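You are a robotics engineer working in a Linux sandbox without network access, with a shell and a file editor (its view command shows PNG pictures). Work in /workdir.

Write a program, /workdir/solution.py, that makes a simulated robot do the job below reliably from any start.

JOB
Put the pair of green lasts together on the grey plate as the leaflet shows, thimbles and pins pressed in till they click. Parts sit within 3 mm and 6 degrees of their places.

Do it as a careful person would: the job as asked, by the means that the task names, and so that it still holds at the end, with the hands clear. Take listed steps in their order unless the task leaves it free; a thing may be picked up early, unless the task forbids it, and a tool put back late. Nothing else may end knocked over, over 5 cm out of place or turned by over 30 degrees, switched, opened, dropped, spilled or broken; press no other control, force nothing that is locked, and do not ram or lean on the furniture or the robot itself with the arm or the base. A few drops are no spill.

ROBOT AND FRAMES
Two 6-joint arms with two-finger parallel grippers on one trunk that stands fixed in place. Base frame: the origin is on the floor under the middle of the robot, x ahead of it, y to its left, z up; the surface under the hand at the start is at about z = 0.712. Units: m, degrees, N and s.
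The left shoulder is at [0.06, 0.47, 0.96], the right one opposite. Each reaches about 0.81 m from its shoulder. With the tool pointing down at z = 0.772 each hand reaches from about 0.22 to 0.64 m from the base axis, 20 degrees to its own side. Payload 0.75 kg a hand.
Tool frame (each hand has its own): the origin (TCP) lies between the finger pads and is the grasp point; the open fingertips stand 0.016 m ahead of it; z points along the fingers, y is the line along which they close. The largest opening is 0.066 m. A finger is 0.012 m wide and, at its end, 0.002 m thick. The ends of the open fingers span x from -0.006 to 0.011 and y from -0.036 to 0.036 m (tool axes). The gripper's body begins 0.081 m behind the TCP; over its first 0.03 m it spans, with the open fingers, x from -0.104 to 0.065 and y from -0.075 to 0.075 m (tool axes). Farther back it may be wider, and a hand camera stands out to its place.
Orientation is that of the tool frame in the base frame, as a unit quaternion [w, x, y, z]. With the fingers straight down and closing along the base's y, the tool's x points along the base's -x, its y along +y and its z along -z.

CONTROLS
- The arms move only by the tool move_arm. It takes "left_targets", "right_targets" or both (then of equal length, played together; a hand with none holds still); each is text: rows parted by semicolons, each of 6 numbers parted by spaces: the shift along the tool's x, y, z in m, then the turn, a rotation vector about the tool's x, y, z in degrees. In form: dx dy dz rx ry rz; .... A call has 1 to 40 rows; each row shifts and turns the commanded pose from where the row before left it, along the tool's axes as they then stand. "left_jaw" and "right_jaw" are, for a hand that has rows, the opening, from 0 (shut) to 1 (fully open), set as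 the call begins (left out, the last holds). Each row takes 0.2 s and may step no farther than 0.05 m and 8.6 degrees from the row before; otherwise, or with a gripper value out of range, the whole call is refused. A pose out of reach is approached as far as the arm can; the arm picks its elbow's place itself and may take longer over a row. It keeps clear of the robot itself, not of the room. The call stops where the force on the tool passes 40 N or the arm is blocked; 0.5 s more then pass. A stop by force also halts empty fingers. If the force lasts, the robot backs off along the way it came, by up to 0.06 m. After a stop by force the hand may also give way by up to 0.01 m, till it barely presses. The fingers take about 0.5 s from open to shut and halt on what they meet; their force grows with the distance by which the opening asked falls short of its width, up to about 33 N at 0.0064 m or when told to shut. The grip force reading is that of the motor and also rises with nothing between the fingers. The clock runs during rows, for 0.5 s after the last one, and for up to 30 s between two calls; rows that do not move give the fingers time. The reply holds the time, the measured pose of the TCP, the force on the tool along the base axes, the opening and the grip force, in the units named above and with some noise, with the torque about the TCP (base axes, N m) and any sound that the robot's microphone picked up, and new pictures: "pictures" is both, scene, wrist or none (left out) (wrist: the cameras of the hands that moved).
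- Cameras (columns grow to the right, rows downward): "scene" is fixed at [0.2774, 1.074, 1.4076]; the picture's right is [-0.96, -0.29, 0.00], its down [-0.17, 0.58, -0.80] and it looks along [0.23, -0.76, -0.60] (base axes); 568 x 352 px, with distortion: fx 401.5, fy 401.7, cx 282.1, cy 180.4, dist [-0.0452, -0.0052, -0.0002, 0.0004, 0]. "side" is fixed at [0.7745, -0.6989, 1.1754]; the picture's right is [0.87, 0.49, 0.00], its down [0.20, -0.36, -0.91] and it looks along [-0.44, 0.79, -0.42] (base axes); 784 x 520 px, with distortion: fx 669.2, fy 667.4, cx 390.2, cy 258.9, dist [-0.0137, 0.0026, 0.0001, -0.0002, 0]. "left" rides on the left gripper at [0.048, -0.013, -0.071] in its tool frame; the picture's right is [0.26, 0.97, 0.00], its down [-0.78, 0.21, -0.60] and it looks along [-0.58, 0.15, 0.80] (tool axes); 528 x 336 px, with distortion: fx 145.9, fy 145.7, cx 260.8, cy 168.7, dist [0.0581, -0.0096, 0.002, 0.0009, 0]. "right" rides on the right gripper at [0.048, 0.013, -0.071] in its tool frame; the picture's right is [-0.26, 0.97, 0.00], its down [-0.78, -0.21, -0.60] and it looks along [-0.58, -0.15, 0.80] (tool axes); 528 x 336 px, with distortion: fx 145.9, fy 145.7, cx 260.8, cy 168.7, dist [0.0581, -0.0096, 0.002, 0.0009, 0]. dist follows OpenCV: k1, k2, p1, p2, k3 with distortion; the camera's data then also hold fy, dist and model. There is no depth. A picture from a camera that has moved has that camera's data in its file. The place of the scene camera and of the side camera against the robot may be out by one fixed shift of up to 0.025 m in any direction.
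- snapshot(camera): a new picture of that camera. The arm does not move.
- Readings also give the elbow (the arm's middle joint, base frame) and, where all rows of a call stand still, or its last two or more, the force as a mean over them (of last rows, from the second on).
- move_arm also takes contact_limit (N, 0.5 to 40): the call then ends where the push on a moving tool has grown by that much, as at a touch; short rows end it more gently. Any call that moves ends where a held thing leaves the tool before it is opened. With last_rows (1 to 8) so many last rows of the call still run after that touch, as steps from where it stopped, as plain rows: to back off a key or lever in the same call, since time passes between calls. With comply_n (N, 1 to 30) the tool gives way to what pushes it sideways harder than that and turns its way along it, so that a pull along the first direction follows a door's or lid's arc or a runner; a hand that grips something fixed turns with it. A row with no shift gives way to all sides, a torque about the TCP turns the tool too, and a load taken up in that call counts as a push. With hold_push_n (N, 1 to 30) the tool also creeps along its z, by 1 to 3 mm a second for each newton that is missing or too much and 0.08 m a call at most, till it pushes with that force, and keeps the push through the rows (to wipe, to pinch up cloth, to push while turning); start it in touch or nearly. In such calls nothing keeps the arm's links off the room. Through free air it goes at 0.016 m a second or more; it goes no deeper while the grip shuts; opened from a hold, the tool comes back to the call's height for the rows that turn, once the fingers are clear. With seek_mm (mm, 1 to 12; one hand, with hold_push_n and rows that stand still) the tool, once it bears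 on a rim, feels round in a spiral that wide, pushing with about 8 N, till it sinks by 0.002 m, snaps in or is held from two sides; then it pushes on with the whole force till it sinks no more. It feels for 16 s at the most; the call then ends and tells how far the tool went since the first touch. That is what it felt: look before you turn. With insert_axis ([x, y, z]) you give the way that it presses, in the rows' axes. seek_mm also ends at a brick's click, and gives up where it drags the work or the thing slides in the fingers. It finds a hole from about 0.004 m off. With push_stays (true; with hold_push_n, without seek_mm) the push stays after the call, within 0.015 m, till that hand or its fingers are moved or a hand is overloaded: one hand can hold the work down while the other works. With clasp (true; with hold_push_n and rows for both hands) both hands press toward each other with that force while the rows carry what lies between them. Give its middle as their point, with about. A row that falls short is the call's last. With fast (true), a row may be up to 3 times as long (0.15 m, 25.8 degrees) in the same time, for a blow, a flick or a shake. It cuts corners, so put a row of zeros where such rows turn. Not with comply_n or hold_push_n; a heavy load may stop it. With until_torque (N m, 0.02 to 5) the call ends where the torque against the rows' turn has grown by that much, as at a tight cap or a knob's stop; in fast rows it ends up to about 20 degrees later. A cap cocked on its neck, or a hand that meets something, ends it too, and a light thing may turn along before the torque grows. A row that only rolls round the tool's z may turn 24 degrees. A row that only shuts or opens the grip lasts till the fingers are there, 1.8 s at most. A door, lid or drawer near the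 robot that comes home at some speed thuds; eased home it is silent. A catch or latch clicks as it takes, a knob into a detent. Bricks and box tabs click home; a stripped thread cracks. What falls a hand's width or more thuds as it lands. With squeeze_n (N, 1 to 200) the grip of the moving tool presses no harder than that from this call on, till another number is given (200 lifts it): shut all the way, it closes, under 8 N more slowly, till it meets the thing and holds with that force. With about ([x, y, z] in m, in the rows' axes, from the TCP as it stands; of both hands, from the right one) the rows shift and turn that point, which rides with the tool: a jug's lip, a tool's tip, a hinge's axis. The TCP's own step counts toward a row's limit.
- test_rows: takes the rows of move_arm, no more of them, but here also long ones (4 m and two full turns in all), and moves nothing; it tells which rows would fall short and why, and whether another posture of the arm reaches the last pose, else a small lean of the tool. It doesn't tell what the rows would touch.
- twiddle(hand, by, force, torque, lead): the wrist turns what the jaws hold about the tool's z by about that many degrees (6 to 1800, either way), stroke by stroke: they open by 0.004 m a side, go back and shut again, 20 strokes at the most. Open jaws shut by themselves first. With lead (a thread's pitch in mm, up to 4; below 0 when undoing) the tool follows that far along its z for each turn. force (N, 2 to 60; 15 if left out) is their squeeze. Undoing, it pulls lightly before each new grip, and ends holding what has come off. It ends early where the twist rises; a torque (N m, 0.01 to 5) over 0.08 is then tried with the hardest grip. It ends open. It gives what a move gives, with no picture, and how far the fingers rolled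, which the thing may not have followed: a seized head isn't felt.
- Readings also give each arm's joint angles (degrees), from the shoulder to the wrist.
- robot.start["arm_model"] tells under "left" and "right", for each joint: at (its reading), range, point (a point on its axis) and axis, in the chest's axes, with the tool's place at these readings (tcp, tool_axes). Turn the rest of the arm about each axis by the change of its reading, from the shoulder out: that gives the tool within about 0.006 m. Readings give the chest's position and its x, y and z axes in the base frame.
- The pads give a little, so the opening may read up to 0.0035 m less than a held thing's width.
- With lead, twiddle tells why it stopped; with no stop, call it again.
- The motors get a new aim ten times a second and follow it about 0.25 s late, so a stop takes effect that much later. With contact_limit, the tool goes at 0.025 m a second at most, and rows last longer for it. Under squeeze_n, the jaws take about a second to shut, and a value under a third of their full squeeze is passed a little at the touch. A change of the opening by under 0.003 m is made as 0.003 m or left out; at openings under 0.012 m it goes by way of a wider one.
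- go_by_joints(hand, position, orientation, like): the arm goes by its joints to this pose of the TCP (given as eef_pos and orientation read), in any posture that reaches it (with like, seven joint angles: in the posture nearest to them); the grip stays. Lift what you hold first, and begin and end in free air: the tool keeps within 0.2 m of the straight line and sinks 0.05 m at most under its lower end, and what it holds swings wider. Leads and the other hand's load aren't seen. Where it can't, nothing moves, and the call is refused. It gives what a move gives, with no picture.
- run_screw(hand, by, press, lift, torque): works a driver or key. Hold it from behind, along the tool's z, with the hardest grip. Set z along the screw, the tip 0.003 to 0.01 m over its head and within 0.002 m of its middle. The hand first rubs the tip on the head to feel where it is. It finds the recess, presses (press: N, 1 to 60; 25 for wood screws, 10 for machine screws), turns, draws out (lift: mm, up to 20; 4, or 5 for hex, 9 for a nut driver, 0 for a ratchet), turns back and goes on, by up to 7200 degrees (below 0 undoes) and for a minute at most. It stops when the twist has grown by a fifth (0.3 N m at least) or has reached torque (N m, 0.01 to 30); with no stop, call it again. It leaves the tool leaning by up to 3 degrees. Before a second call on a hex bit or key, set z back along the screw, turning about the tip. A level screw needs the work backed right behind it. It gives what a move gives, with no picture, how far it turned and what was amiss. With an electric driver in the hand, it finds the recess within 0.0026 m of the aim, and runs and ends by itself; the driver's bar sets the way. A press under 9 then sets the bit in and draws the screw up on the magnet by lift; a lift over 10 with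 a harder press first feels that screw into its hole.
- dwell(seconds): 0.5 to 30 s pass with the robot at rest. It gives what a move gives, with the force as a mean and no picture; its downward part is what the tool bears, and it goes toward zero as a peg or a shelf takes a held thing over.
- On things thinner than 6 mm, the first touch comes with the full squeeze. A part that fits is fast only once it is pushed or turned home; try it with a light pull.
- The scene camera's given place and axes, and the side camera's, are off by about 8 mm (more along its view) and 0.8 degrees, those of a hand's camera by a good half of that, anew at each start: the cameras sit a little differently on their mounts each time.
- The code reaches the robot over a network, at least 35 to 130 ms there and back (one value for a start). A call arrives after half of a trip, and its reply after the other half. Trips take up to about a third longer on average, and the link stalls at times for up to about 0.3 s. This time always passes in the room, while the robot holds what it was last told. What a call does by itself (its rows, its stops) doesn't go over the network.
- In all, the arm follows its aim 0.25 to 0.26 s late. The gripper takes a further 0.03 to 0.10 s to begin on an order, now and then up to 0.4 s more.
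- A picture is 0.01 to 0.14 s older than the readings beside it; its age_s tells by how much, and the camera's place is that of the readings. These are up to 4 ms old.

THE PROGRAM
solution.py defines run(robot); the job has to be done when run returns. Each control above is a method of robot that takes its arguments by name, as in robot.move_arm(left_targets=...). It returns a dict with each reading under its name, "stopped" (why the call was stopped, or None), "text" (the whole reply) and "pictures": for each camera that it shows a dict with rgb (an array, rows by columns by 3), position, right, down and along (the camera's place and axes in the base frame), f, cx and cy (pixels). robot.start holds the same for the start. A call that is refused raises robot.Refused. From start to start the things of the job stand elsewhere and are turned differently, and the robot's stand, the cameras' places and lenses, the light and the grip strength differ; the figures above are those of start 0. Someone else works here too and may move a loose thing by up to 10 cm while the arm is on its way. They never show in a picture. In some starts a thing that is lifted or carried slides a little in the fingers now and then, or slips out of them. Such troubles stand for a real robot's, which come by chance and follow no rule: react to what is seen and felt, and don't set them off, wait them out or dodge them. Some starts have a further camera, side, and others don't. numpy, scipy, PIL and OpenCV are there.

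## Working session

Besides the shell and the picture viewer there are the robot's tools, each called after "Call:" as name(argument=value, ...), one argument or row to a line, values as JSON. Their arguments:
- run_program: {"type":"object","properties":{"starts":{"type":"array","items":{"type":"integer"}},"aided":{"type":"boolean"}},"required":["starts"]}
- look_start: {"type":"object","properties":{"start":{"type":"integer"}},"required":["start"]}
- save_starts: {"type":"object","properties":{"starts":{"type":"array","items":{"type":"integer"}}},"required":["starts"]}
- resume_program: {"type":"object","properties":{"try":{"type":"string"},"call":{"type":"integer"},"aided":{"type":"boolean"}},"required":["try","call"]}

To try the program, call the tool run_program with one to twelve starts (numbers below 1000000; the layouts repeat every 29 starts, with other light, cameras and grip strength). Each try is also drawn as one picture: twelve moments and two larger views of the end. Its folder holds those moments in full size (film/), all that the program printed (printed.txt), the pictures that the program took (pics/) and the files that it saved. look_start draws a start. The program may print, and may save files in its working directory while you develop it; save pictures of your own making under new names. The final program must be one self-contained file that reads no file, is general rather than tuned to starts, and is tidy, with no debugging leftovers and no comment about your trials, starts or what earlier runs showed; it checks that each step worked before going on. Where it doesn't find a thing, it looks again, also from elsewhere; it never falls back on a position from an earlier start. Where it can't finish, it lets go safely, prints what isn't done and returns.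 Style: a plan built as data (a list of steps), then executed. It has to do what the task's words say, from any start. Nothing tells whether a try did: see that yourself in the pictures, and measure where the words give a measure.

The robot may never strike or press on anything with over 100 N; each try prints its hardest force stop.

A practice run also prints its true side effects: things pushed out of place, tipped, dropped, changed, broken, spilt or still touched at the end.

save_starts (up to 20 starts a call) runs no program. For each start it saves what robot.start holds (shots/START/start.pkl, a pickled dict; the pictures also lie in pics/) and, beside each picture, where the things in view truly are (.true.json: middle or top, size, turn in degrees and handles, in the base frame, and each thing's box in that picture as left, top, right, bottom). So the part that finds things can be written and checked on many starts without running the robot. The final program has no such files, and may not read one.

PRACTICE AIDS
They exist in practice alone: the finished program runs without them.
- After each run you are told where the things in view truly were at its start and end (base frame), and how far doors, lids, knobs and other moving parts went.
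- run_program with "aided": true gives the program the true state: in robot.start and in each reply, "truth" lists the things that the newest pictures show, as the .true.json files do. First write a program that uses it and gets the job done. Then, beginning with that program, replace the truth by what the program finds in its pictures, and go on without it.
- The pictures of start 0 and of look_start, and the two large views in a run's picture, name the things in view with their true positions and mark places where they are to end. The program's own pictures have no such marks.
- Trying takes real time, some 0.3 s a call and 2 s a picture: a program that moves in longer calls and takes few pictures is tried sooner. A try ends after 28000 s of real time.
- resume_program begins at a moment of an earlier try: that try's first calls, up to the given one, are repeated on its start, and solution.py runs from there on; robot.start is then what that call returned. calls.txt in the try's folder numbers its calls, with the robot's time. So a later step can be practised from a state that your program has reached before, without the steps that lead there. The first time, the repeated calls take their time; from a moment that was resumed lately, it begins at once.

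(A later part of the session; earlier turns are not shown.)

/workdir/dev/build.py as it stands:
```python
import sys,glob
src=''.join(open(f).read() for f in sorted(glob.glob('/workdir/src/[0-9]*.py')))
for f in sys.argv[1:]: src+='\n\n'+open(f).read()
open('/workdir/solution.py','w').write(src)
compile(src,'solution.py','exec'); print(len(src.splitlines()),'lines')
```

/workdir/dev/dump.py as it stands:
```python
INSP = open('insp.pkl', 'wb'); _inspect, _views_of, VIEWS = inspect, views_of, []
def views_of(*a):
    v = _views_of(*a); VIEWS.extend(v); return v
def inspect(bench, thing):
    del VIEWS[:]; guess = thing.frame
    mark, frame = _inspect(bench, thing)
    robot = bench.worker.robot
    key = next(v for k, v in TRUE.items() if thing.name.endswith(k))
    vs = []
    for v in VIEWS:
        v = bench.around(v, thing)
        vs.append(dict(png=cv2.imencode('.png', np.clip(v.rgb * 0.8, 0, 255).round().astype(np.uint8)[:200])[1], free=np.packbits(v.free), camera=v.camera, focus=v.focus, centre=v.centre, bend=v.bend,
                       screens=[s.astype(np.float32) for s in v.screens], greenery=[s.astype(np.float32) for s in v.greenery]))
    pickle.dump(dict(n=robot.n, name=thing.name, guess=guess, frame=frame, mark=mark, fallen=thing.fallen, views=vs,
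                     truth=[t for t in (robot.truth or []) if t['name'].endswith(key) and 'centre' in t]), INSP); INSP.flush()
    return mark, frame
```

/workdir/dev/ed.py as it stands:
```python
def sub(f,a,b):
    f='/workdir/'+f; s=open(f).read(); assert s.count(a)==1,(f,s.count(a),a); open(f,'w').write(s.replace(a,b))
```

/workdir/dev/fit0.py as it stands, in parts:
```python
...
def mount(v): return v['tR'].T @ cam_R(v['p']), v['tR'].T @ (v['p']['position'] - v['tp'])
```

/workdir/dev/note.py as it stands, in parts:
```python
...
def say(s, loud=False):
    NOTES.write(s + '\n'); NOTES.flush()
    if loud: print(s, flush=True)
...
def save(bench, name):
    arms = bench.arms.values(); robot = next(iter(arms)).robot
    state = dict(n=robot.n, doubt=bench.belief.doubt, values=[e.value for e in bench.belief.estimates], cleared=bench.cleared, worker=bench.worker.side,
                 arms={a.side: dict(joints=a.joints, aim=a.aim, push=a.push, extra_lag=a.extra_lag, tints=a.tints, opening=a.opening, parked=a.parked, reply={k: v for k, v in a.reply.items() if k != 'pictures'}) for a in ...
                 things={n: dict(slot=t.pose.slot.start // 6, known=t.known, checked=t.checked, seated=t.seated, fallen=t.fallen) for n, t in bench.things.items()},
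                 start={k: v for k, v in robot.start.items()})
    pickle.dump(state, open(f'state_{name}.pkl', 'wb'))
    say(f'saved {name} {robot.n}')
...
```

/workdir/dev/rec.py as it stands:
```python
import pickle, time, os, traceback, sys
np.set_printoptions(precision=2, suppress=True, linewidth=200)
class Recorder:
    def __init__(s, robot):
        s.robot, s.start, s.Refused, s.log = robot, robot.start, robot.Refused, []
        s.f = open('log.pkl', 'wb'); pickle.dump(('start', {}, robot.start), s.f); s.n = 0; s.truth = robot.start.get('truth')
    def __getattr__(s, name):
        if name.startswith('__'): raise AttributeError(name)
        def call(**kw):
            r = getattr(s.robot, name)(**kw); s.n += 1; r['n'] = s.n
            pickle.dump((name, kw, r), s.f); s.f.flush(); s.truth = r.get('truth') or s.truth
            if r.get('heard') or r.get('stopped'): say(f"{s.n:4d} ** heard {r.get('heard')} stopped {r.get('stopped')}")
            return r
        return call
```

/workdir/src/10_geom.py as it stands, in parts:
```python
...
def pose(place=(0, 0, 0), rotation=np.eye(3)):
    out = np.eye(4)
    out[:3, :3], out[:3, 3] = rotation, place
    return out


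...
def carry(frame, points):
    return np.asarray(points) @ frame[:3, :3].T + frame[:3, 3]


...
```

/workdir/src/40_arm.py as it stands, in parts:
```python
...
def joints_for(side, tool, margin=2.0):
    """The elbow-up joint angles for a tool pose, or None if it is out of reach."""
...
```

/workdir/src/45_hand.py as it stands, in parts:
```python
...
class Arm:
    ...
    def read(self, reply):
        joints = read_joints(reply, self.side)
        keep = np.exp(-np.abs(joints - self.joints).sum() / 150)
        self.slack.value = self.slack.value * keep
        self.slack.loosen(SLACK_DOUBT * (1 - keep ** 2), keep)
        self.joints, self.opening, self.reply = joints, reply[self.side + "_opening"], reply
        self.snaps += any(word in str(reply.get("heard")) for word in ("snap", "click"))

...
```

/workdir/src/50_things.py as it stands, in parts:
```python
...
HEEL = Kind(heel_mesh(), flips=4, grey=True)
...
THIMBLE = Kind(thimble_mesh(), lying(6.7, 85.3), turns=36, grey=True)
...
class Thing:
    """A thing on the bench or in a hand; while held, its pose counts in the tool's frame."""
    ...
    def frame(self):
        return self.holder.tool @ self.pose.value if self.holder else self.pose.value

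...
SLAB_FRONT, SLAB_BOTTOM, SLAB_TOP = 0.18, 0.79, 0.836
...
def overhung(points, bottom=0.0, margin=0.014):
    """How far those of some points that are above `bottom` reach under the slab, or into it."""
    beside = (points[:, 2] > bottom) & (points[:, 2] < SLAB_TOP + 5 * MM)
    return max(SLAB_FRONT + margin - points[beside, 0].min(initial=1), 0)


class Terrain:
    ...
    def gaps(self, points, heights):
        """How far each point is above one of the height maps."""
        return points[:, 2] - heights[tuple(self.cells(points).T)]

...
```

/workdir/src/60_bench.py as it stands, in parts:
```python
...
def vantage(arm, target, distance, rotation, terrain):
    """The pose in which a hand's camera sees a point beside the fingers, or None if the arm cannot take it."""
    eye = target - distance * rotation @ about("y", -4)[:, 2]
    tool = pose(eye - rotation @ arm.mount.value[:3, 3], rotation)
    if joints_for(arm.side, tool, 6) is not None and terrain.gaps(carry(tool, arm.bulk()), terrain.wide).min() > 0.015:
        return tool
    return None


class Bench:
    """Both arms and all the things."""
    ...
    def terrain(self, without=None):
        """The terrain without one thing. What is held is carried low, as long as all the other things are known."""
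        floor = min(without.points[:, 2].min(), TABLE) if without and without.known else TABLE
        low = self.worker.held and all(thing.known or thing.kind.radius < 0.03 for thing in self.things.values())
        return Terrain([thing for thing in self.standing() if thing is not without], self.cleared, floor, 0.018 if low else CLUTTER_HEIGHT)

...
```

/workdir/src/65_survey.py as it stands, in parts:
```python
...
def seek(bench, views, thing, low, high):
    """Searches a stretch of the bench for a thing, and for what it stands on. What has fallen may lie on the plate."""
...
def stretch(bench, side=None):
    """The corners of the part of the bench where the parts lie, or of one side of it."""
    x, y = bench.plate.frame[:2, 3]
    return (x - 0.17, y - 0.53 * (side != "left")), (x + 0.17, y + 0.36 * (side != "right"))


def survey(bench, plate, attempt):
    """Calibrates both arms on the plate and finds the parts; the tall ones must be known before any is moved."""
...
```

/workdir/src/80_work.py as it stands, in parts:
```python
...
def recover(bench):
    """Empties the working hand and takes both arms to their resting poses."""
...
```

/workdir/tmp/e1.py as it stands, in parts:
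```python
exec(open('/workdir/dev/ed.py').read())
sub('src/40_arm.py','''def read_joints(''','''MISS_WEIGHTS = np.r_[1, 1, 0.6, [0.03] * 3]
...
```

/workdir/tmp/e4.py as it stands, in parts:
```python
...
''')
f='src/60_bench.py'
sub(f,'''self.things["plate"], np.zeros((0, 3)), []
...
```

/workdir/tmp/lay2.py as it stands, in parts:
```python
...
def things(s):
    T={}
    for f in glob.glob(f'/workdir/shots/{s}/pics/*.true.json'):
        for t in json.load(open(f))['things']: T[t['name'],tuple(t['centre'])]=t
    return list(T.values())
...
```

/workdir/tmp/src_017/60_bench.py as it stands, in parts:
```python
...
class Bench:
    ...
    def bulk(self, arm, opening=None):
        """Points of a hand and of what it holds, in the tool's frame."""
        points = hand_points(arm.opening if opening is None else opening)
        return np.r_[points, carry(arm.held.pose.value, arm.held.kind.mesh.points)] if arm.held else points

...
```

```bash
cd /workdir; python3 - <<'E'
exec(open('/workdir/dev/ed.py').read())
sub('src/60_bench.py','''    tool = pose(eye - rotation @ arm.mount.value[:3, 3], rotation)
    if joints_for(arm.side, tool, 6) is not None and terrain.gaps(carry(tool, arm.bulk()), terrain.wide).min() > 0.015:
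        return tool
    return None
''','''    tool = pose(eye - rotation @ arm.mount.value[:3, 3], rotation)
    if overhung(np.linspace(eye, target, 20), SLAB_BOTTOM) or joints_for(arm.side, tool, 6) is None:
        return None
    return tool if terrain.gaps(carry(tool, arm.bulk()), terrain.wide).min() > 0.015 else None
''')
E
cat > dev/m2.py <<'E'
def run(robot):
    global SURE, UNLIKELY, DOUBTFUL
    robot = Recorder(robot)
    try:
        b = Bench(robot); got = []; _sweep = sweep
        def sw(*a):
            v = _sweep(*a); got.extend(v); return v
        globals()['sweep'] = sw
        survey(b, b.plate, 5); save(b, '1')
        SURE, UNLIKELY, DOUBTFUL = 9, -9, 0
        for t in list(b.things.values()):
            if t.kind.grey and t.known:
                try: inspect(b, t)
                except Setback as e: say(f'!!!! {e}')
        for name, kind in (('left heel plate', HEEL), ('left thimble', THIMBLE)):
            t = Thing(b.belief, name, kind); b.duds = []
            for _ in range(4):
                seek(b, got, t, *stretch(b))
                if not t.known: break
                b.duds.append(t.frame[:3, 3])
                try: inspect(b, t)
                except Setback as e: say(f'!!!! {e}')
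        recover(b)
    except Exception:
        say(traceback.format_exc(), True)
E
python3 dev/build.py dev/rec.py dev/note.py dev/dump.py dev/m2.py
```

```text
2213 lines
```

Call:
run_program(
  starts=[150,164,166,145,147,152,154,157,160,162,169,172],
  aided=true,
)

```text
start 150: the program ran to its end; ended at 894 s after 202 calls; force stops 0; side effects: none; picture: runs/039_start150/film.png
truly, at the start (base frame, m): heel plate middle [0.291, 0.067, 0.718], turned 39.0 degrees; left last body middle [0.421, 0.077, 0.744], turned 4.0 degrees; left instep block middle [0.443, 0.159, 0.727], turned 4.0 degrees; heel plate middle [0.461, -0.327, 0.718], turned -94.0 degrees; right last body middle [0.404, -0.231, 0.744], turned 0.0 degrees; right instep block middle [0.289, -0.302, 0.727], turned -91.0 degrees; pair tie middle [0.377, 0.226, 0.734], turned 6.0 degrees; steel thimble middle [0.395, -0.524, 0.719], turned -152.0 degrees; brass pin middle [0.389, -0.41, 0.745], turned -85.0 degrees; steel thimble middle [0.383, -0.313, 0.719], turned 172.0 degrees; brass pin middle [0.433, -0.406, 0.745], turned -85.0 degrees; pin rack middle [0.411, -0.408, 0.723], turned -85.0 degrees; tie rest middle [0.377, 0.226, 0.723], turned 6.0 degrees; heel strap middle [0.306, 0.304, 0.765], turned to 0.0 degrees (shut 0.0, open 150.0); pairing plate middle [0.404, -0.08, 0.727], turned -90.0 degrees; right shoe last middle [0.357, 0.303, 0.748], turned -2.0 degrees
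truly, at the end (base frame, m): heel plate middle [0.291, 0.067, 0.718], turned 39.0 degrees; left last body middle [0.421, 0.077, 0.744], turned 4.0 degrees; left instep block middle [0.443, 0.159, 0.727], turned 4.0 degrees; heel plate middle [0.461, -0.327, 0.718], turned -94.0 degrees; right last body middle [0.404, -0.231, 0.744], turned 0.0 degrees; right instep block middle [0.289, -0.302, 0.727], turned -91.0 degrees; pair tie middle [0.377, 0.226, 0.734], turned 6.0 degrees; steel thimble middle [0.395, -0.524, 0.719], turned -152.0 degrees; brass pin middle [0.389, -0.41, 0.745], turned -85.0 degrees; steel thimble middle [0.383, -0.313, 0.719], turned 172.0 degrees; brass pin middle [0.433, -0.406, 0.745], turned -85.0 degrees; heel strap middle [0.306, 0.385, 0.765], turned to 0.0 degrees (shut 0.0, open 150.0); heel strap middle [0.306, 0.304, 0.765], turned to 0.0 degrees (shut 0.0, open 150.0); heel strap middle [0.299, 0.491, 0.765], turned to 0.0 degrees (shut 0.0, open 150.0); left shoe last middle [0.357, 0.384, 0.748], turned 0.0 degrees; right shoe last middle [0.357, 0.303, 0.748], turned -2.0 degrees
truly, parts that move: heel strap turns from 0 (shut) to 150 (open) degrees: 0 at the start, 0 to 0 on the way, 0 at the end; heel strap turns from 0 (shut) to 150 (open) degrees: 0 at the start, 0 to 0 on the way, 0 at the end; heel strap turns from 0 (shut) to 150 (open) degrees: 0 at the start, 0 to 0 on the way, 0 at the end; heel strap turns from 0 (shut) to 150 (open) degrees: 0 at the start, 0 to 0 on the way, 0 at the end; heel strap turns from 0 (shut) to 150 (open) degrees: 0 at the start, 0 to 0 on the way, 0 at the end

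start 164: the program ran to its end; ended at 809 s after 196 calls; force stops 0; side effects: none; picture: runs/039_start164/film.png
truly, at the start (base frame, m): heel plate middle [0.372, 0.283, 0.718], turned -16.0 degrees; left last body middle [0.259, 0.213, 0.743], turned 180.0 degrees; left instep block middle [0.266, 0.295, 0.727], turned 4.0 degrees; heel plate middle [0.213, -0.294, 0.718], turned -66.0 degrees; right last body middle [0.323, -0.075, 0.744], turned -2.0 degrees; right instep block middle [0.212, -0.161, 0.727], turned 17.0 degrees; pair tie middle [0.271, 0.381, 0.734], turned 1.0 degrees; steel thimble middle [0.35, -0.323, 0.719], turned 113.0 degrees; brass pin middle [0.282, -0.225, 0.745], turned -90.0 degrees; steel thimble middle [0.378, -0.269, 0.719], turned -158.0 degrees; brass pin middle [0.326, -0.225, 0.745], turned -90.0 degrees; pairing plate middle [0.304, 0.07, 0.727], turned -90.0 degrees; right shoe last middle [0.535, 0.231, 0.749], turned 3.0 degrees; pin rack middle [0.304, -0.225, 0.723], turned -90.0 degrees; left shoe last middle [0.54, 0.139, 0.749], turned -3.0 degrees; sandal upper middle [0.54, -0.02, 0.723], its own corners [[0.488, -0.106, 0.719], [0.615, -0.069, 0.719], [0.615, 0.029, 0.719], [0.473, 0.067, 0.719]], 100% lying open
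truly, at the end (base frame, m): heel plate middle [0.372, 0.283, 0.718], turned -16.0 degrees; left last body middle [0.259, 0.213, 0.743], turned 180.0 degrees; left instep block middle [0.266, 0.295, 0.727], turned 4.0 degrees; heel plate middle [0.213, -0.294, 0.718], turned -66.0 degrees; right last body middle [0.323, -0.075, 0.744], turned -2.0 degrees; right instep block middle [0.212, -0.161, 0.727], turned 17.0 degrees; pair tie middle [0.271, 0.381, 0.734], turned 1.0 degrees; steel thimble middle [0.35, -0.323, 0.719], turned 113.0 degrees; brass pin middle [0.282, -0.225, 0.745], turned -90.0 degrees; steel thimble middle [0.378, -0.269, 0.719], turned -158.0 degrees; brass pin middle [0.326, -0.225, 0.745], turned -90.0 degrees; heel strap middle [0.206, 0.454, 0.765], turned to 0.0 degrees (shut 0.0, open 150.0); right shoe last middle [0.257, 0.453, 0.748], turned -2.0 degrees; tie rest middle [0.271, 0.381, 0.723], turned 1.0 degrees; right lasted sandal middle [0.257, 0.451, 0.747], turned -2.0 degrees; heel strap middle [0.206, 0.535, 0.765], turned to 0.0 degrees (shut 0.0, open 150.0)
truly, parts that move: heel strap turns from 0 (shut) to 150 (open) degrees: 0 at the start, 0 to 0 on the way, 0 at the end; heel strap turns from 0 (shut) to 150 (open) degrees: 0 at the start, 0 to 0 on the way, 0 at the end; heel strap turns from 0 (shut) to 150 (open) degrees: 0 at the start, 0 to 0 on the way, 0 at the end

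start 166: the program ran to its end; ended at 860 s after 206 calls; force stops 0; side effects: none; picture: runs/039_start166/film.png
truly, at the start (base frame, m): heel plate middle [0.485, 0.253, 0.718], turned -92.0 degrees; left last body middle [0.4, 0.164, 0.743], turned 175.0 degrees; left instep block middle [0.292, 0.26, 0.727], turned 68.0 degrees; heel plate middle [0.31, -0.345, 0.718], turned -65.0 degrees; right last body middle [0.448, -0.164, 0.744], turned -35.0 degrees; right instep block middle [0.281, -0.201, 0.727], turned -88.0 degrees; pair tie middle [0.495, 0.32, 0.734], turned 6.0 degrees; steel thimble middle [0.303, -0.405, 0.719], turned -100.0 degrees; brass pin middle [0.397, -0.274, 0.745], turned -85.0 degrees; steel thimble middle [0.521, -0.342, 0.719], turned -83.0 degrees; brass pin middle [0.441, -0.271, 0.745], turned -85.0 degrees; pairing plate middle [0.404, 0.02, 0.727], turned -90.0 degrees; heel strap middle [0.306, 0.404, 0.765], turned to 0.0 degrees (shut 0.0, open 150.0); right shoe last middle [0.357, 0.403, 0.748], turned -2.0 degrees; tie rest middle [0.495, 0.32, 0.723], turned 6.0 degrees; pin rack middle [0.419, -0.272, 0.723], turned -85.0 degrees
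truly, at the end (base frame, m): heel plate middle [0.485, 0.253, 0.718], turned -92.0 degrees; left last body middle [0.4, 0.164, 0.743], turned 175.0 degrees; left instep block middle [0.292, 0.26, 0.727], turned 68.0 degrees; heel plate middle [0.31, -0.345, 0.718], turned -65.0 degrees; right last body middle [0.448, -0.164, 0.744], turned -35.0 degrees; right instep block middle [0.281, -0.201, 0.727], turned -88.0 degrees; pair tie middle [0.495, 0.32, 0.734], turned 6.0 degrees; steel thimble middle [0.303, -0.405, 0.719], turned -100.0 degrees; brass pin middle [0.397, -0.274, 0.745], turned -85.0 degrees; steel thimble middle [0.521, -0.342, 0.719], turned -83.0 degrees; brass pin middle [0.441, -0.271, 0.745], turned -85.0 degrees; heel strap middle [0.306, 0.404, 0.765], turned to 0.0 degrees (shut 0.0, open 150.0); heel strap middle [0.306, 0.485, 0.765], turned to 0.0 degrees (shut 0.0, open 150.0); right shoe last middle [0.357, 0.403, 0.748], turned -2.0 degrees; right lasted sandal middle [0.357, 0.401, 0.747], turned -2.0 degrees; left shoe last middle [0.357, 0.484, 0.748], turned 0.0 degrees
truly, parts that move: heel strap turns from 0 (shut) to 150 (open) degrees: 0 at the start, 0 to 0 on the way, 0 at the end; heel strap turns from 0 (shut) to 150 (open) degrees: 0 at the start, 0 to 0 on the way, 0 at the end; heel strap turns from 0 (shut) to 150 (open) degrees: 0 at the start, 0 to 0 on the way, 0 at the end

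start 145: the program ran to its end; ended at 869 s after 210 calls; force stops 0; side effects: none; picture: runs/039_start145/film.png
truly, at the start (base frame, m): heel plate middle [0.535, 0.26, 0.718], turned 24.0 degrees; left last body middle [0.449, 0.161, 0.744], turned 1.0 degrees; left instep block middle [0.445, 0.239, 0.727], turned 3.0 degrees; heel plate middle [0.333, -0.005, 0.718], turned -8.0 degrees; right last body middle [0.422, -0.118, 0.744], turned 1.0 degrees; right instep block middle [0.457, -0.199, 0.727], turned 1.0 degrees; pair tie middle [0.4, 0.308, 0.734], turned -2.0 degrees; steel thimble middle [0.533, -0.179, 0.719], turned 14.0 degrees; brass pin middle [0.437, -0.306, 0.745], turned -101.0 degrees; steel thimble middle [0.324, -0.207, 0.719], turned 143.0 degrees; brass pin middle [0.48, -0.314, 0.745], turned -101.0 degrees; tie rest middle [0.4, 0.308, 0.723], turned -2.0 degrees; pairing plate middle [0.454, 0.02, 0.727], turned -90.0 degrees; heel strap middle [0.356, 0.404, 0.765], turned to 0.0 degrees (shut 0.0, open 150.0); right shoe last middle [0.407, 0.403, 0.748], turned -2.0 degrees; right lasted sandal middle [0.407, 0.401, 0.747], turned -2.0 degrees
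truly, at the end (base frame, m): heel plate middle [0.535, 0.26, 0.718], turned 24.0 degrees; left last body middle [0.449, 0.161, 0.744], turned 1.0 degrees; left instep block middle [0.445, 0.239, 0.727], turned 3.0 degrees; heel plate middle [0.333, -0.005, 0.718], turned -8.0 degrees; right last body middle [0.422, -0.118, 0.744], turned 1.0 degrees; right instep block middle [0.457, -0.199, 0.727], turned 1.0 degrees; pair tie middle [0.4, 0.308, 0.734], turned -2.0 degrees; steel thimble middle [0.533, -0.179, 0.719], turned 14.0 degrees; brass pin middle [0.437, -0.306, 0.745], turned -101.0 degrees; steel thimble middle [0.324, -0.207, 0.719], turned 143.0 degrees; brass pin middle [0.48, -0.314, 0.745], turned -101.0 degrees; heel strap middle [0.356, 0.404, 0.765], turned to 0.0 degrees (shut 0.0, open 150.0); heel strap middle [0.356, 0.485, 0.765], turned to 0.0 degrees (shut 0.0, open 150.0); right shoe last middle [0.407, 0.403, 0.748], turned -2.0 degrees; tie rest middle [0.4, 0.308, 0.723], turned -2.0 degrees; right lasted sandal middle [0.407, 0.401, 0.747], turned -2.0 degrees
truly, parts that move: heel strap turns from 0 (shut) to 150 (open) degrees: 0 at the start, 0 to 0 on the way, 0 at the end; heel strap turns from 0 (shut) to 150 (open) degrees: 0 at the start, 0 to 0 on the way, 0 at the end; heel strap turns from 0 (shut) to 150 (open) degrees: 0 at the start, 0 to 0 on the way, 0 at the end

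start 147: the program ran to its end; ended at 929 s after 209 calls; force stops 0; side effects: none; picture: runs/039_start147/film.png
truly, at the start (base frame, m): heel plate middle [0.432, 0.351, 0.718], turned -136.0 degrees; left last body middle [0.442, 0.272, 0.744], turned -6.0 degrees; left instep block middle [0.347, 0.372, 0.727], turned 10.0 degrees; heel plate middle [0.384, -0.284, 0.718], turned 112.0 degrees; right last body middle [0.486, -0.061, 0.743], turned 95.0 degrees; right instep block middle [0.395, -0.085, 0.727], turned 14.0 degrees; pair tie middle [0.466, 0.409, 0.734], turned 5.0 degrees; steel thimble middle [0.485, -0.238, 0.719], turned -80.0 degrees; brass pin middle [0.451, -0.18, 0.745], turned -85.0 degrees; steel thimble middle [0.373, -0.01, 0.719], turned 120.0 degrees; brass pin middle [0.495, -0.176, 0.745], turned -85.0 degrees; heel strap middle [0.356, 0.504, 0.765], turned to 0.0 degrees (shut 0.0, open 150.0); tie rest middle [0.466, 0.409, 0.723], turned 5.0 degrees; right shoe last middle [0.407, 0.503, 0.748], turned -2.0 degrees; right lasted sandal middle [0.407, 0.501, 0.747], turned -2.0 degrees; heel strap middle [0.356, 0.585, 0.765], turned to 0.0 degrees (shut 0.0, open 150.0)
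truly, at the end (base frame, m): heel plate middle [0.432, 0.351, 0.718], turned -136.0 degrees; left last body middle [0.442, 0.272, 0.744], turned -6.0 degrees; left instep block middle [0.347, 0.372, 0.727], turned 10.0 degrees; heel plate middle [0.384, -0.284, 0.718], turned 112.0 degrees; right last body middle [0.532, -0.072, 0.744], turned 98.0 degrees; right instep block middle [0.395, -0.085, 0.727], turned 14.0 degrees; pair tie middle [0.466, 0.409, 0.734], turned 5.0 degrees; steel thimble middle [0.485, -0.238, 0.719], turned -80.0 degrees; brass pin middle [0.451, -0.18, 0.745], turned -85.0 degrees; steel thimble middle [0.373, -0.01, 0.719], turned 120.0 degrees; brass pin middle [0.495, -0.176, 0.745], turned -85.0 degrees; heel strap middle [0.356, 0.504, 0.765], turned to 0.0 degrees (shut 0.0, open 150.0); right shoe last middle [0.407, 0.503, 0.748], turned -2.0 degrees; heel strap middle [0.356, 0.585, 0.765], turned to 0.0 degrees (shut 0.0, open 150.0); tie rest middle [0.466, 0.409, 0.723], turned 5.0 degrees; right lasted sandal middle [0.407, 0.501, 0.747], turned -2.0 degrees
truly, parts that move: heel strap turns from 0 (shut) to 150 (open) degrees: 0 at the start, 0 to 0 on the way, 0 at the end; heel strap turns from 0 (shut) to 150 (open) degrees: 0 at the start, 0 to 0 on the way, 0 at the end; heel strap turns from 0 (shut) to 150 (open) degrees: 0 at the start, 0 to 0 on the way, 0 at the end

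start 152: the program ran to its end; ended at 896 s after 216 calls; force stops 0; side effects: none; picture: runs/039_start152/film.png
truly, at the start (base frame, m): heel plate middle [0.519, 0.287, 0.718], turned -144.0 degrees; left last body middle [0.444, 0.165, 0.744], turned -3.0 degrees; left instep block middle [0.419, 0.247, 0.727], turned 15.0 degrees; heel plate middle [0.54, -0.213, 0.718], turned -47.0 degrees; right last body middle [0.464, -0.124, 0.743], turned -174.0 degrees; right instep block middle [0.507, -0.316, 0.727], turned -80.0 degrees; pair tie middle [0.421, 0.312, 0.734], turned -6.0 degrees; steel thimble middle [0.343, -0.169, 0.719], turned 158.0 degrees; brass pin middle [0.389, -0.241, 0.745], turned -88.0 degrees; steel thimble middle [0.443, -0.337, 0.719], turned 127.0 degrees; brass pin middle [0.433, -0.24, 0.745], turned -88.0 degrees; pin rack middle [0.411, -0.24, 0.723], turned -88.0 degrees; tie rest middle [0.421, 0.312, 0.723], turned -6.0 degrees; heel strap middle [0.356, 0.404, 0.765], turned to 0.0 degrees (shut 0.0, open 150.0); pairing plate middle [0.454, 0.02, 0.727], turned -90.0 degrees; right shoe last middle [0.407, 0.403, 0.748], turned -2.0 degrees
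truly, at the end (base frame, m): heel plate middle [0.519, 0.287, 0.718], turned -144.0 degrees; left last body middle [0.444, 0.165, 0.744], turned -3.0 degrees; left instep block middle [0.419, 0.247, 0.727], turned 15.0 degrees; heel plate middle [0.54, -0.213, 0.718], turned -47.0 degrees; right last body middle [0.464, -0.124, 0.743], turned -174.0 degrees; right instep block middle [0.507, -0.316, 0.727], turned -80.0 degrees; pair tie middle [0.421, 0.312, 0.734], turned -6.0 degrees; steel thimble middle [0.343, -0.169, 0.719], turned 158.0 degrees; brass pin middle [0.389, -0.241, 0.745], turned -88.0 degrees; steel thimble middle [0.443, -0.337, 0.719], turned 127.0 degrees; brass pin middle [0.433, -0.24, 0.745], turned -88.0 degrees; heel strap middle [0.356, 0.404, 0.765], turned to 0.0 degrees (shut 0.0, open 150.0); heel strap middle [0.356, 0.485, 0.765], turned to 0.0 degrees (shut 0.0, open 150.0); right shoe last middle [0.407, 0.403, 0.748], turned -2.0 degrees; left shoe last middle [0.407, 0.484, 0.748], turned 0.0 degrees; right lasted sandal middle [0.407, 0.401, 0.747], turned -2.0 degrees
truly, parts that move: heel strap turns from 0 (shut) to 150 (open) degrees: 0 at the start, 0 to 0 on the way, 0 at the end; heel strap turns from 0 (shut) to 150 (open) degrees: 0 at the start, 0 to 0 on the way, 0 at the end; heel strap turns from 0 (shut) to 150 (open) degrees: 0 at the start, 0 to 0 on the way, 0 at the end

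start 154: the program ran to its end; ended at 908 s after 221 calls; force stops 0; side effects: none; picture: runs/039_start154/film.png
truly, at the start (base frame, m): heel plate middle [0.523, 0.237, 0.718], turned 35.0 degrees; left last body middle [0.438, 0.162, 0.744], turned 2.0 degrees; left instep block middle [0.378, 0.25, 0.727], turned 1.0 degrees; heel plate middle [0.54, -0.189, 0.718], turned -20.0 degrees; right last body middle [0.415, -0.127, 0.744], turned 0.0 degrees; right instep block middle [0.555, -0.376, 0.727], turned 97.0 degrees; pair tie middle [0.468, 0.314, 0.734], turned 5.0 degrees; steel thimble middle [0.39, -0.193, 0.719], turned 172.0 degrees; brass pin middle [0.411, -0.29, 0.745], turned -88.0 degrees; steel thimble middle [0.455, -0.412, 0.719], turned -173.0 degrees; brass pin middle [0.455, -0.289, 0.745], turned -88.0 degrees; pairing plate middle [0.454, 0.02, 0.727], turned -90.0 degrees; pin rack middle [0.433, -0.289, 0.723], turned -88.0 degrees; heel strap middle [0.356, 0.404, 0.765], turned to 0.0 degrees (shut 0.0, open 150.0); tie rest middle [0.468, 0.314, 0.723], turned 5.0 degrees; right shoe last middle [0.407, 0.403, 0.748], turned -2.0 degrees
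truly, at the end (base frame, m): heel plate middle [0.523, 0.237, 0.718], turned 35.0 degrees; left last body middle [0.438, 0.162, 0.744], turned 2.0 degrees; left instep block middle [0.378, 0.25, 0.727], turned 1.0 degrees; heel plate middle [0.473, -0.227, 0.718], turned -19.0 degrees; right last body middle [0.415, -0.127, 0.744], turned 0.0 degrees; right instep block middle [0.555, -0.376, 0.727], turned 97.0 degrees; pair tie middle [0.468, 0.314, 0.734], turned 5.0 degrees; steel thimble middle [0.39, -0.193, 0.719], turned 172.0 degrees; brass pin middle [0.411, -0.29, 0.745], turned -88.0 degrees; steel thimble middle [0.455, -0.412, 0.719], turned -173.0 degrees; brass pin middle [0.455, -0.289, 0.745], turned -88.0 degrees; heel strap middle [0.356, 0.404, 0.765], turned to 0.0 degrees (shut 0.0, open 150.0); heel strap middle [0.356, 0.485, 0.765], turned to 0.0 degrees (shut 0.0, open 150.0); right shoe last middle [0.407, 0.403, 0.748], turned -2.0 degrees; right lasted sandal middle [0.407, 0.401, 0.747], turned -2.0 degrees; left shoe last middle [0.407, 0.484, 0.748], turned 0.0 degrees
truly, parts that move: heel strap turns from 0 (shut) to 150 (open) degrees: 0 at the start, 0 to 0 on the way, 0 at the end; heel strap turns from 0 (shut) to 150 (open) degrees: 0 at the start, 0 to 0 on the way, 0 at the end; heel strap turns from 0 (shut) to 150 (open) degrees: 0 at the start, 0 to 0 on the way, 0 at the end

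start 157: the program ran to its end; ended at 881 s after 213 calls; force stops 0; side effects: none; picture: runs/039_start157/film.png
truly, at the start (base frame, m): heel plate middle [0.451, 0.31, 0.718], turned 93.0 degrees; left last body middle [0.414, 0.221, 0.744], turned -12.0 degrees; left instep block middle [0.287, 0.326, 0.727], turned -108.0 degrees; heel plate middle [0.504, -0.193, 0.718], turned 10.0 degrees; right last body middle [0.402, -0.074, 0.744], turned -3.0 degrees; right instep block middle [0.421, -0.174, 0.727], turned 14.0 degrees; pair tie middle [0.448, 0.369, 0.734], turned 4.0 degrees; steel thimble middle [0.39, -0.334, 0.719], turned -92.0 degrees; brass pin middle [0.347, -0.242, 0.745], turned -89.0 degrees; steel thimble middle [0.319, -0.332, 0.719], turned 119.0 degrees; brass pin middle [0.391, -0.241, 0.745], turned -89.0 degrees; tie rest middle [0.448, 0.369, 0.723], turned 4.0 degrees; heel strap middle [0.306, 0.454, 0.765], turned to 0.0 degrees (shut 0.0, open 150.0); right shoe last middle [0.357, 0.453, 0.748], turned -2.0 degrees; right lasted sandal middle [0.357, 0.451, 0.747], turned -2.0 degrees; right shoe last middle [0.635, 0.231, 0.749], turned 3.0 degrees
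truly, at the end (base frame, m): heel plate middle [0.451, 0.31, 0.718], turned 93.0 degrees; left last body middle [0.414, 0.221, 0.744], turned -12.0 degrees; left instep block middle [0.287, 0.326, 0.727], turned -108.0 degrees; heel plate middle [0.504, -0.193, 0.718], turned 10.0 degrees; right last body middle [0.402, -0.074, 0.744], turned -3.0 degrees; right instep block middle [0.421, -0.174, 0.727], turned 14.0 degrees; pair tie middle [0.448, 0.369, 0.734], turned 4.0 degrees; steel thimble middle [0.39, -0.334, 0.719], turned -92.0 degrees; brass pin middle [0.347, -0.242, 0.745], turned -89.0 degrees; steel thimble middle [0.319, -0.332, 0.719], turned 119.0 degrees; brass pin middle [0.391, -0.241, 0.745], turned -89.0 degrees; heel strap middle [0.306, 0.454, 0.765], turned to 0.0 degrees (shut 0.0, open 150.0); right shoe last middle [0.357, 0.453, 0.748], turned -2.0 degrees; heel strap middle [0.306, 0.535, 0.765], turned to 0.0 degrees (shut 0.0, open 150.0); right lasted sandal middle [0.357, 0.451, 0.747], turned -2.0 degrees; pin rack middle [0.369, -0.241, 0.723], turned -89.0 degrees
truly, parts that move: heel strap turns from 0 (shut) to 150 (open) degrees: 0 at the start, 0 to 0 on the way, 0 at the end; heel strap turns from 0 (shut) to 150 (open) degrees: 0 at the start, 0 to 0 on the way, 0 at the end; heel strap turns from 0 (shut) to 150 (open) degrees: 0 at the start, 0 to 0 on the way, 0 at the end

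start 160: the program ran to its end; ended at 942 s after 219 calls; force stops 0; side effects: none; picture: runs/039_start160/film.png
truly, at the start (base frame, m): heel plate middle [0.428, 0.351, 0.718], turned 121.0 degrees; left last body middle [0.416, 0.269, 0.744], turned 1.0 degrees; left instep block middle [0.351, 0.349, 0.727], turned 9.0 degrees; heel plate middle [0.273, -0.074, 0.718], turned -51.0 degrees; right last body middle [0.404, -0.031, 0.744], turned 0.0 degrees; right instep block middle [0.406, -0.113, 0.727], turned 14.0 degrees; pair tie middle [0.409, 0.421, 0.734], turned 13.0 degrees; steel thimble middle [0.331, -0.127, 0.719], turned 122.0 degrees; brass pin middle [0.4, -0.188, 0.745], turned -100.0 degrees; steel thimble middle [0.411, -0.278, 0.719], turned -141.0 degrees; brass pin middle [0.443, -0.195, 0.745], turned -100.0 degrees; tie rest middle [0.409, 0.421, 0.723], turned 13.0 degrees; heel strap middle [0.306, 0.504, 0.765], turned to 0.0 degrees (shut 0.0, open 150.0); right shoe last middle [0.357, 0.503, 0.748], turned -2.0 degrees; right lasted sandal middle [0.357, 0.501, 0.747], turned -2.0 degrees; pin rack middle [0.422, -0.191, 0.723], turned -100.0 degrees
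truly, at the end (base frame, m): heel plate middle [0.428, 0.351, 0.718], turned 121.0 degrees; left last body middle [0.416, 0.269, 0.744], turned 1.0 degrees; left instep block middle [0.351, 0.349, 0.727], turned 9.0 degrees; heel plate middle [0.273, -0.074, 0.718], turned -51.0 degrees; right last body middle [0.404, -0.031, 0.744], turned 0.0 degrees; right instep block middle [0.406, -0.113, 0.727], turned 14.0 degrees; pair tie middle [0.409, 0.421, 0.734], turned 13.0 degrees; steel thimble middle [0.331, -0.127, 0.719], turned 122.0 degrees; brass pin middle [0.4, -0.188, 0.745], turned -100.0 degrees; steel thimble middle [0.411, -0.278, 0.719], turned -141.0 degrees; brass pin middle [0.443, -0.195, 0.745], turned -100.0 degrees; heel strap middle [0.306, 0.504, 0.765], turned to 0.0 degrees (shut 0.0, open 150.0); right shoe last middle [0.357, 0.503, 0.748], turned -2.0 degrees; tie rest middle [0.409, 0.421, 0.723], turned 13.0 degrees; right lasted sandal middle [0.357, 0.501, 0.747], turned -2.0 degrees; heel strap middle [0.306, 0.585, 0.765], turned to 0.0 degrees (shut 0.0, open 150.0)
truly, parts that move: heel strap turns from 0 (shut) to 150 (open) degrees: 0 at the start, 0 to 0 on the way, 0 at the end; heel strap turns from 0 (shut) to 150 (open) degrees: 0 at the start, 0 to 0 on the way, 0 at the end; heel strap turns from 0 (shut) to 150 (open) degrees: 0 at the start, 0 to 0 on the way, 0 at the end

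start 162: the program ran to its end; ended at 858 s after 204 calls; force stops 0; side effects: none; picture: runs/039_start162/film.png
truly, at the start (base frame, m): heel plate middle [0.346, 0.215, 0.718], turned -91.0 degrees; left last body middle [0.483, 0.233, 0.743], turned 160.0 degrees; left instep block middle [0.348, 0.334, 0.727], turned 1.0 degrees; heel plate middle [0.379, -0.19, 0.718], turned -74.0 degrees; right last body middle [0.396, -0.084, 0.743], turned -179.0 degrees; right instep block middle [0.387, -0.325, 0.727], turned -89.0 degrees; pair tie middle [0.455, 0.354, 0.734], turned 17.0 degrees; steel thimble middle [0.515, -0.136, 0.719], turned 156.0 degrees; brass pin middle [0.416, -0.251, 0.745], turned -93.0 degrees; steel thimble middle [0.524, -0.066, 0.719], turned -155.0 degrees; brass pin middle [0.46, -0.254, 0.745], turned -93.0 degrees; tie rest middle [0.455, 0.354, 0.723], turned 17.0 degrees; heel strap middle [0.356, 0.454, 0.765], turned to 0.0 degrees (shut 0.0, open 150.0); right shoe last middle [0.407, 0.453, 0.748], turned -2.0 degrees; right lasted sandal middle [0.407, 0.451, 0.747], turned -2.0 degrees; pairing plate middle [0.454, 0.07, 0.727], turned -90.0 degrees
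truly, at the end (base frame, m): heel plate middle [0.346, 0.215, 0.718], turned -91.0 degrees; left last body middle [0.483, 0.233, 0.743], turned 160.0 degrees; left instep block middle [0.348, 0.334, 0.727], turned 1.0 degrees; heel plate middle [0.379, -0.19, 0.718], turned -74.0 degrees; right last body middle [0.396, -0.084, 0.743], turned -179.0 degrees; right instep block middle [0.387, -0.325, 0.727], turned -89.0 degrees; pair tie middle [0.455, 0.354, 0.734], turned 17.0 degrees; steel thimble middle [0.515, -0.136, 0.719], turned 156.0 degrees; brass pin middle [0.416, -0.251, 0.745], turned -93.0 degrees; steel thimble middle [0.524, -0.066, 0.719], turned -155.0 degrees; brass pin middle [0.46, -0.254, 0.745], turned -93.0 degrees; heel strap middle [0.356, 0.454, 0.765], turned to 0.0 degrees (shut 0.0, open 150.0); right shoe last middle [0.407, 0.453, 0.748], turned -2.0 degrees; heel strap middle [0.356, 0.535, 0.765], turned to 0.0 degrees (shut 0.0, open 150.0); right lasted sandal middle [0.407, 0.451, 0.747], turned -2.0 degrees; tie rest middle [0.455, 0.354, 0.723], turned 17.0 degrees
truly, parts that move: heel strap turns from 0 (shut) to 150 (open) degrees: 0 at the start, 0 to 0 on the way, 0 at the end; heel strap turns from 0 (shut) to 150 (open) degrees: 0 at the start, 0 to 0 on the way, 0 at the end; heel strap turns from 0 (shut) to 150 (open) degrees: 0 at the start, 0 to 0 on the way, 0 at the end; heel strap turns from 0 (shut) to 150 (open) degrees: 0 at the start, 0 to 0 on the way, 0 at the end

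start 169: the program ran to its end; ended at 866 s after 210 calls; force stops 0; side effects: none; picture: runs/039_start169/film.png
truly, at the start (base frame, m): heel plate middle [0.367, 0.289, 0.718], turned 72.0 degrees; left last body middle [0.403, 0.218, 0.743], turned -179.0 degrees; left instep block middle [0.267, 0.249, 0.727], turned -171.0 degrees; heel plate middle [0.303, -0.307, 0.718], turned -63.0 degrees; right last body middle [0.295, -0.07, 0.743], turned -178.0 degrees; right instep block middle [0.449, -0.095, 0.727], turned -87.0 degrees; pair tie middle [0.322, 0.349, 0.734], turned 12.0 degrees; steel thimble middle [0.301, -0.14, 0.719], turned 133.0 degrees; brass pin middle [0.339, -0.224, 0.745], turned -95.0 degrees; steel thimble middle [0.471, 0.022, 0.719], turned -179.0 degrees; brass pin middle [0.382, -0.228, 0.745], turned -95.0 degrees; pairing plate middle [0.354, 0.07, 0.727], turned -90.0 degrees; pin rack middle [0.361, -0.226, 0.723], turned -95.0 degrees; tie rest middle [0.322, 0.349, 0.723], turned 12.0 degrees; right shoe last middle [0.585, 0.231, 0.749], turned 3.0 degrees; heel strap middle [0.256, 0.454, 0.765], turned to 0.0 degrees (shut 0.0, open 150.0)
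truly, at the end (base frame, m): heel plate middle [0.367, 0.289, 0.718], turned 72.0 degrees; left last body middle [0.403, 0.218, 0.743], turned -179.0 degrees; left instep block middle [0.267, 0.249, 0.727], turned -171.0 degrees; heel plate middle [0.251, -0.349, 0.718], turned -70.0 degrees; right last body middle [0.295, -0.07, 0.743], turned -178.0 degrees; right instep block middle [0.449, -0.095, 0.727], turned -87.0 degrees; pair tie middle [0.322, 0.349, 0.734], turned 12.0 degrees; steel thimble middle [0.301, -0.14, 0.719], turned 133.0 degrees; brass pin middle [0.339, -0.224, 0.745], turned -95.0 degrees; steel thimble middle [0.471, 0.022, 0.719], turned -179.0 degrees; brass pin middle [0.382, -0.228, 0.745], turned -95.0 degrees; heel strap middle [0.256, 0.454, 0.765], turned to 0.0 degrees (shut 0.0, open 150.0); right shoe last middle [0.307, 0.453, 0.748], turned -2.0 degrees; tie rest middle [0.322, 0.349, 0.723], turned 12.0 degrees; heel strap middle [0.256, 0.535, 0.765], turned to 0.0 degrees (shut 0.0, open 150.0); right lasted sandal middle [0.307, 0.451, 0.747], turned -2.0 degrees
truly, parts that move: heel strap turns from 0 (shut) to 150 (open) degrees: 0 at the start, 0 to 0 on the way, 0 at the end; heel strap turns from 0 (shut) to 150 (open) degrees: 0 at the start, 0 to 0 on the way, 0 at the end; heel strap turns from 0 (shut) to 150 (open) degrees: 0 at the start, 0 to 0 on the way, 0 at the end

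start 172: the program ran to its end; ended at 859 s after 212 calls; force stops 0; side effects: none; picture: runs/039_start172/film.png
truly, at the start (base frame, m): heel plate middle [0.427, 0.187, 0.718], turned -92.0 degrees; left last body middle [0.395, 0.113, 0.743], turned 4.0 degrees; left instep block middle [0.523, 0.175, 0.727], turned 37.0 degrees; heel plate middle [0.415, -0.411, 0.718], turned 166.0 degrees; right last body middle [0.435, -0.166, 0.744], turned 0.0 degrees; right instep block middle [0.464, -0.255, 0.727], turned -151.0 degrees; pair tie middle [0.515, 0.275, 0.734], turned -9.0 degrees; steel thimble middle [0.535, -0.188, 0.719], turned -174.0 degrees; brass pin middle [0.432, -0.325, 0.745], turned -90.0 degrees; steel thimble middle [0.33, -0.146, 0.719], turned 154.0 degrees; brass pin middle [0.476, -0.325, 0.745], turned -90.0 degrees; heel strap middle [0.356, 0.354, 0.765], turned to 0.0 degrees (shut 0.0, open 150.0); right shoe last middle [0.407, 0.353, 0.748], turned -2.0 degrees; tie rest middle [0.515, 0.275, 0.723], turned -9.0 degrees; right lasted sandal middle [0.407, 0.351, 0.747], turned -2.0 degrees; pairing plate middle [0.454, -0.03, 0.727], turned -90.0 degrees
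truly, at the end (base frame, m): heel plate middle [0.427, 0.187, 0.718], turned -92.0 degrees; left last body middle [0.395, 0.113, 0.743], turned 4.0 degrees; left instep block middle [0.523, 0.175, 0.727], turned 37.0 degrees; heel plate middle [0.415, -0.411, 0.718], turned 166.0 degrees; right last body middle [0.435, -0.166, 0.744], turned 0.0 degrees; right instep block middle [0.464, -0.255, 0.727], turned -151.0 degrees; pair tie middle [0.515, 0.275, 0.734], turned -9.0 degrees; steel thimble middle [0.535, -0.188, 0.719], turned -174.0 degrees; brass pin middle [0.432, -0.325, 0.745], turned -90.0 degrees; steel thimble middle [0.33, -0.146, 0.719], turned 154.0 degrees; brass pin middle [0.476, -0.325, 0.745], turned -90.0 degrees; heel strap middle [0.356, 0.354, 0.765], turned to 0.0 degrees (shut 0.0, open 150.0); heel strap middle [0.356, 0.435, 0.765], turned to 0.0 degrees (shut 0.0, open 150.0); right shoe last middle [0.407, 0.353, 0.748], turned -2.0 degrees; left shoe last middle [0.407, 0.434, 0.748], turned 0.0 degrees; heel strap middle [0.349, 0.54, 0.765], turned to 0.0 degrees (shut 0.0, open 150.0)
truly, parts that move: heel strap turns from 0 (shut) to 150 (open) degrees: 0 at the start, 0 to 0 on the way, 0 at the end; heel strap turns from 0 (shut) to 150 (open) degrees: 0 at the start, 0 to 0 on the way, 0 at the end; heel strap turns from 0 (shut) to 150 (open) degrees: 0 at the start, 0 to 0 on the way, 0 at the end; heel strap turns from 0 (shut) to 150 (open) degrees: 0 at the start, 0 to 0 on the way, 0 at the end
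```

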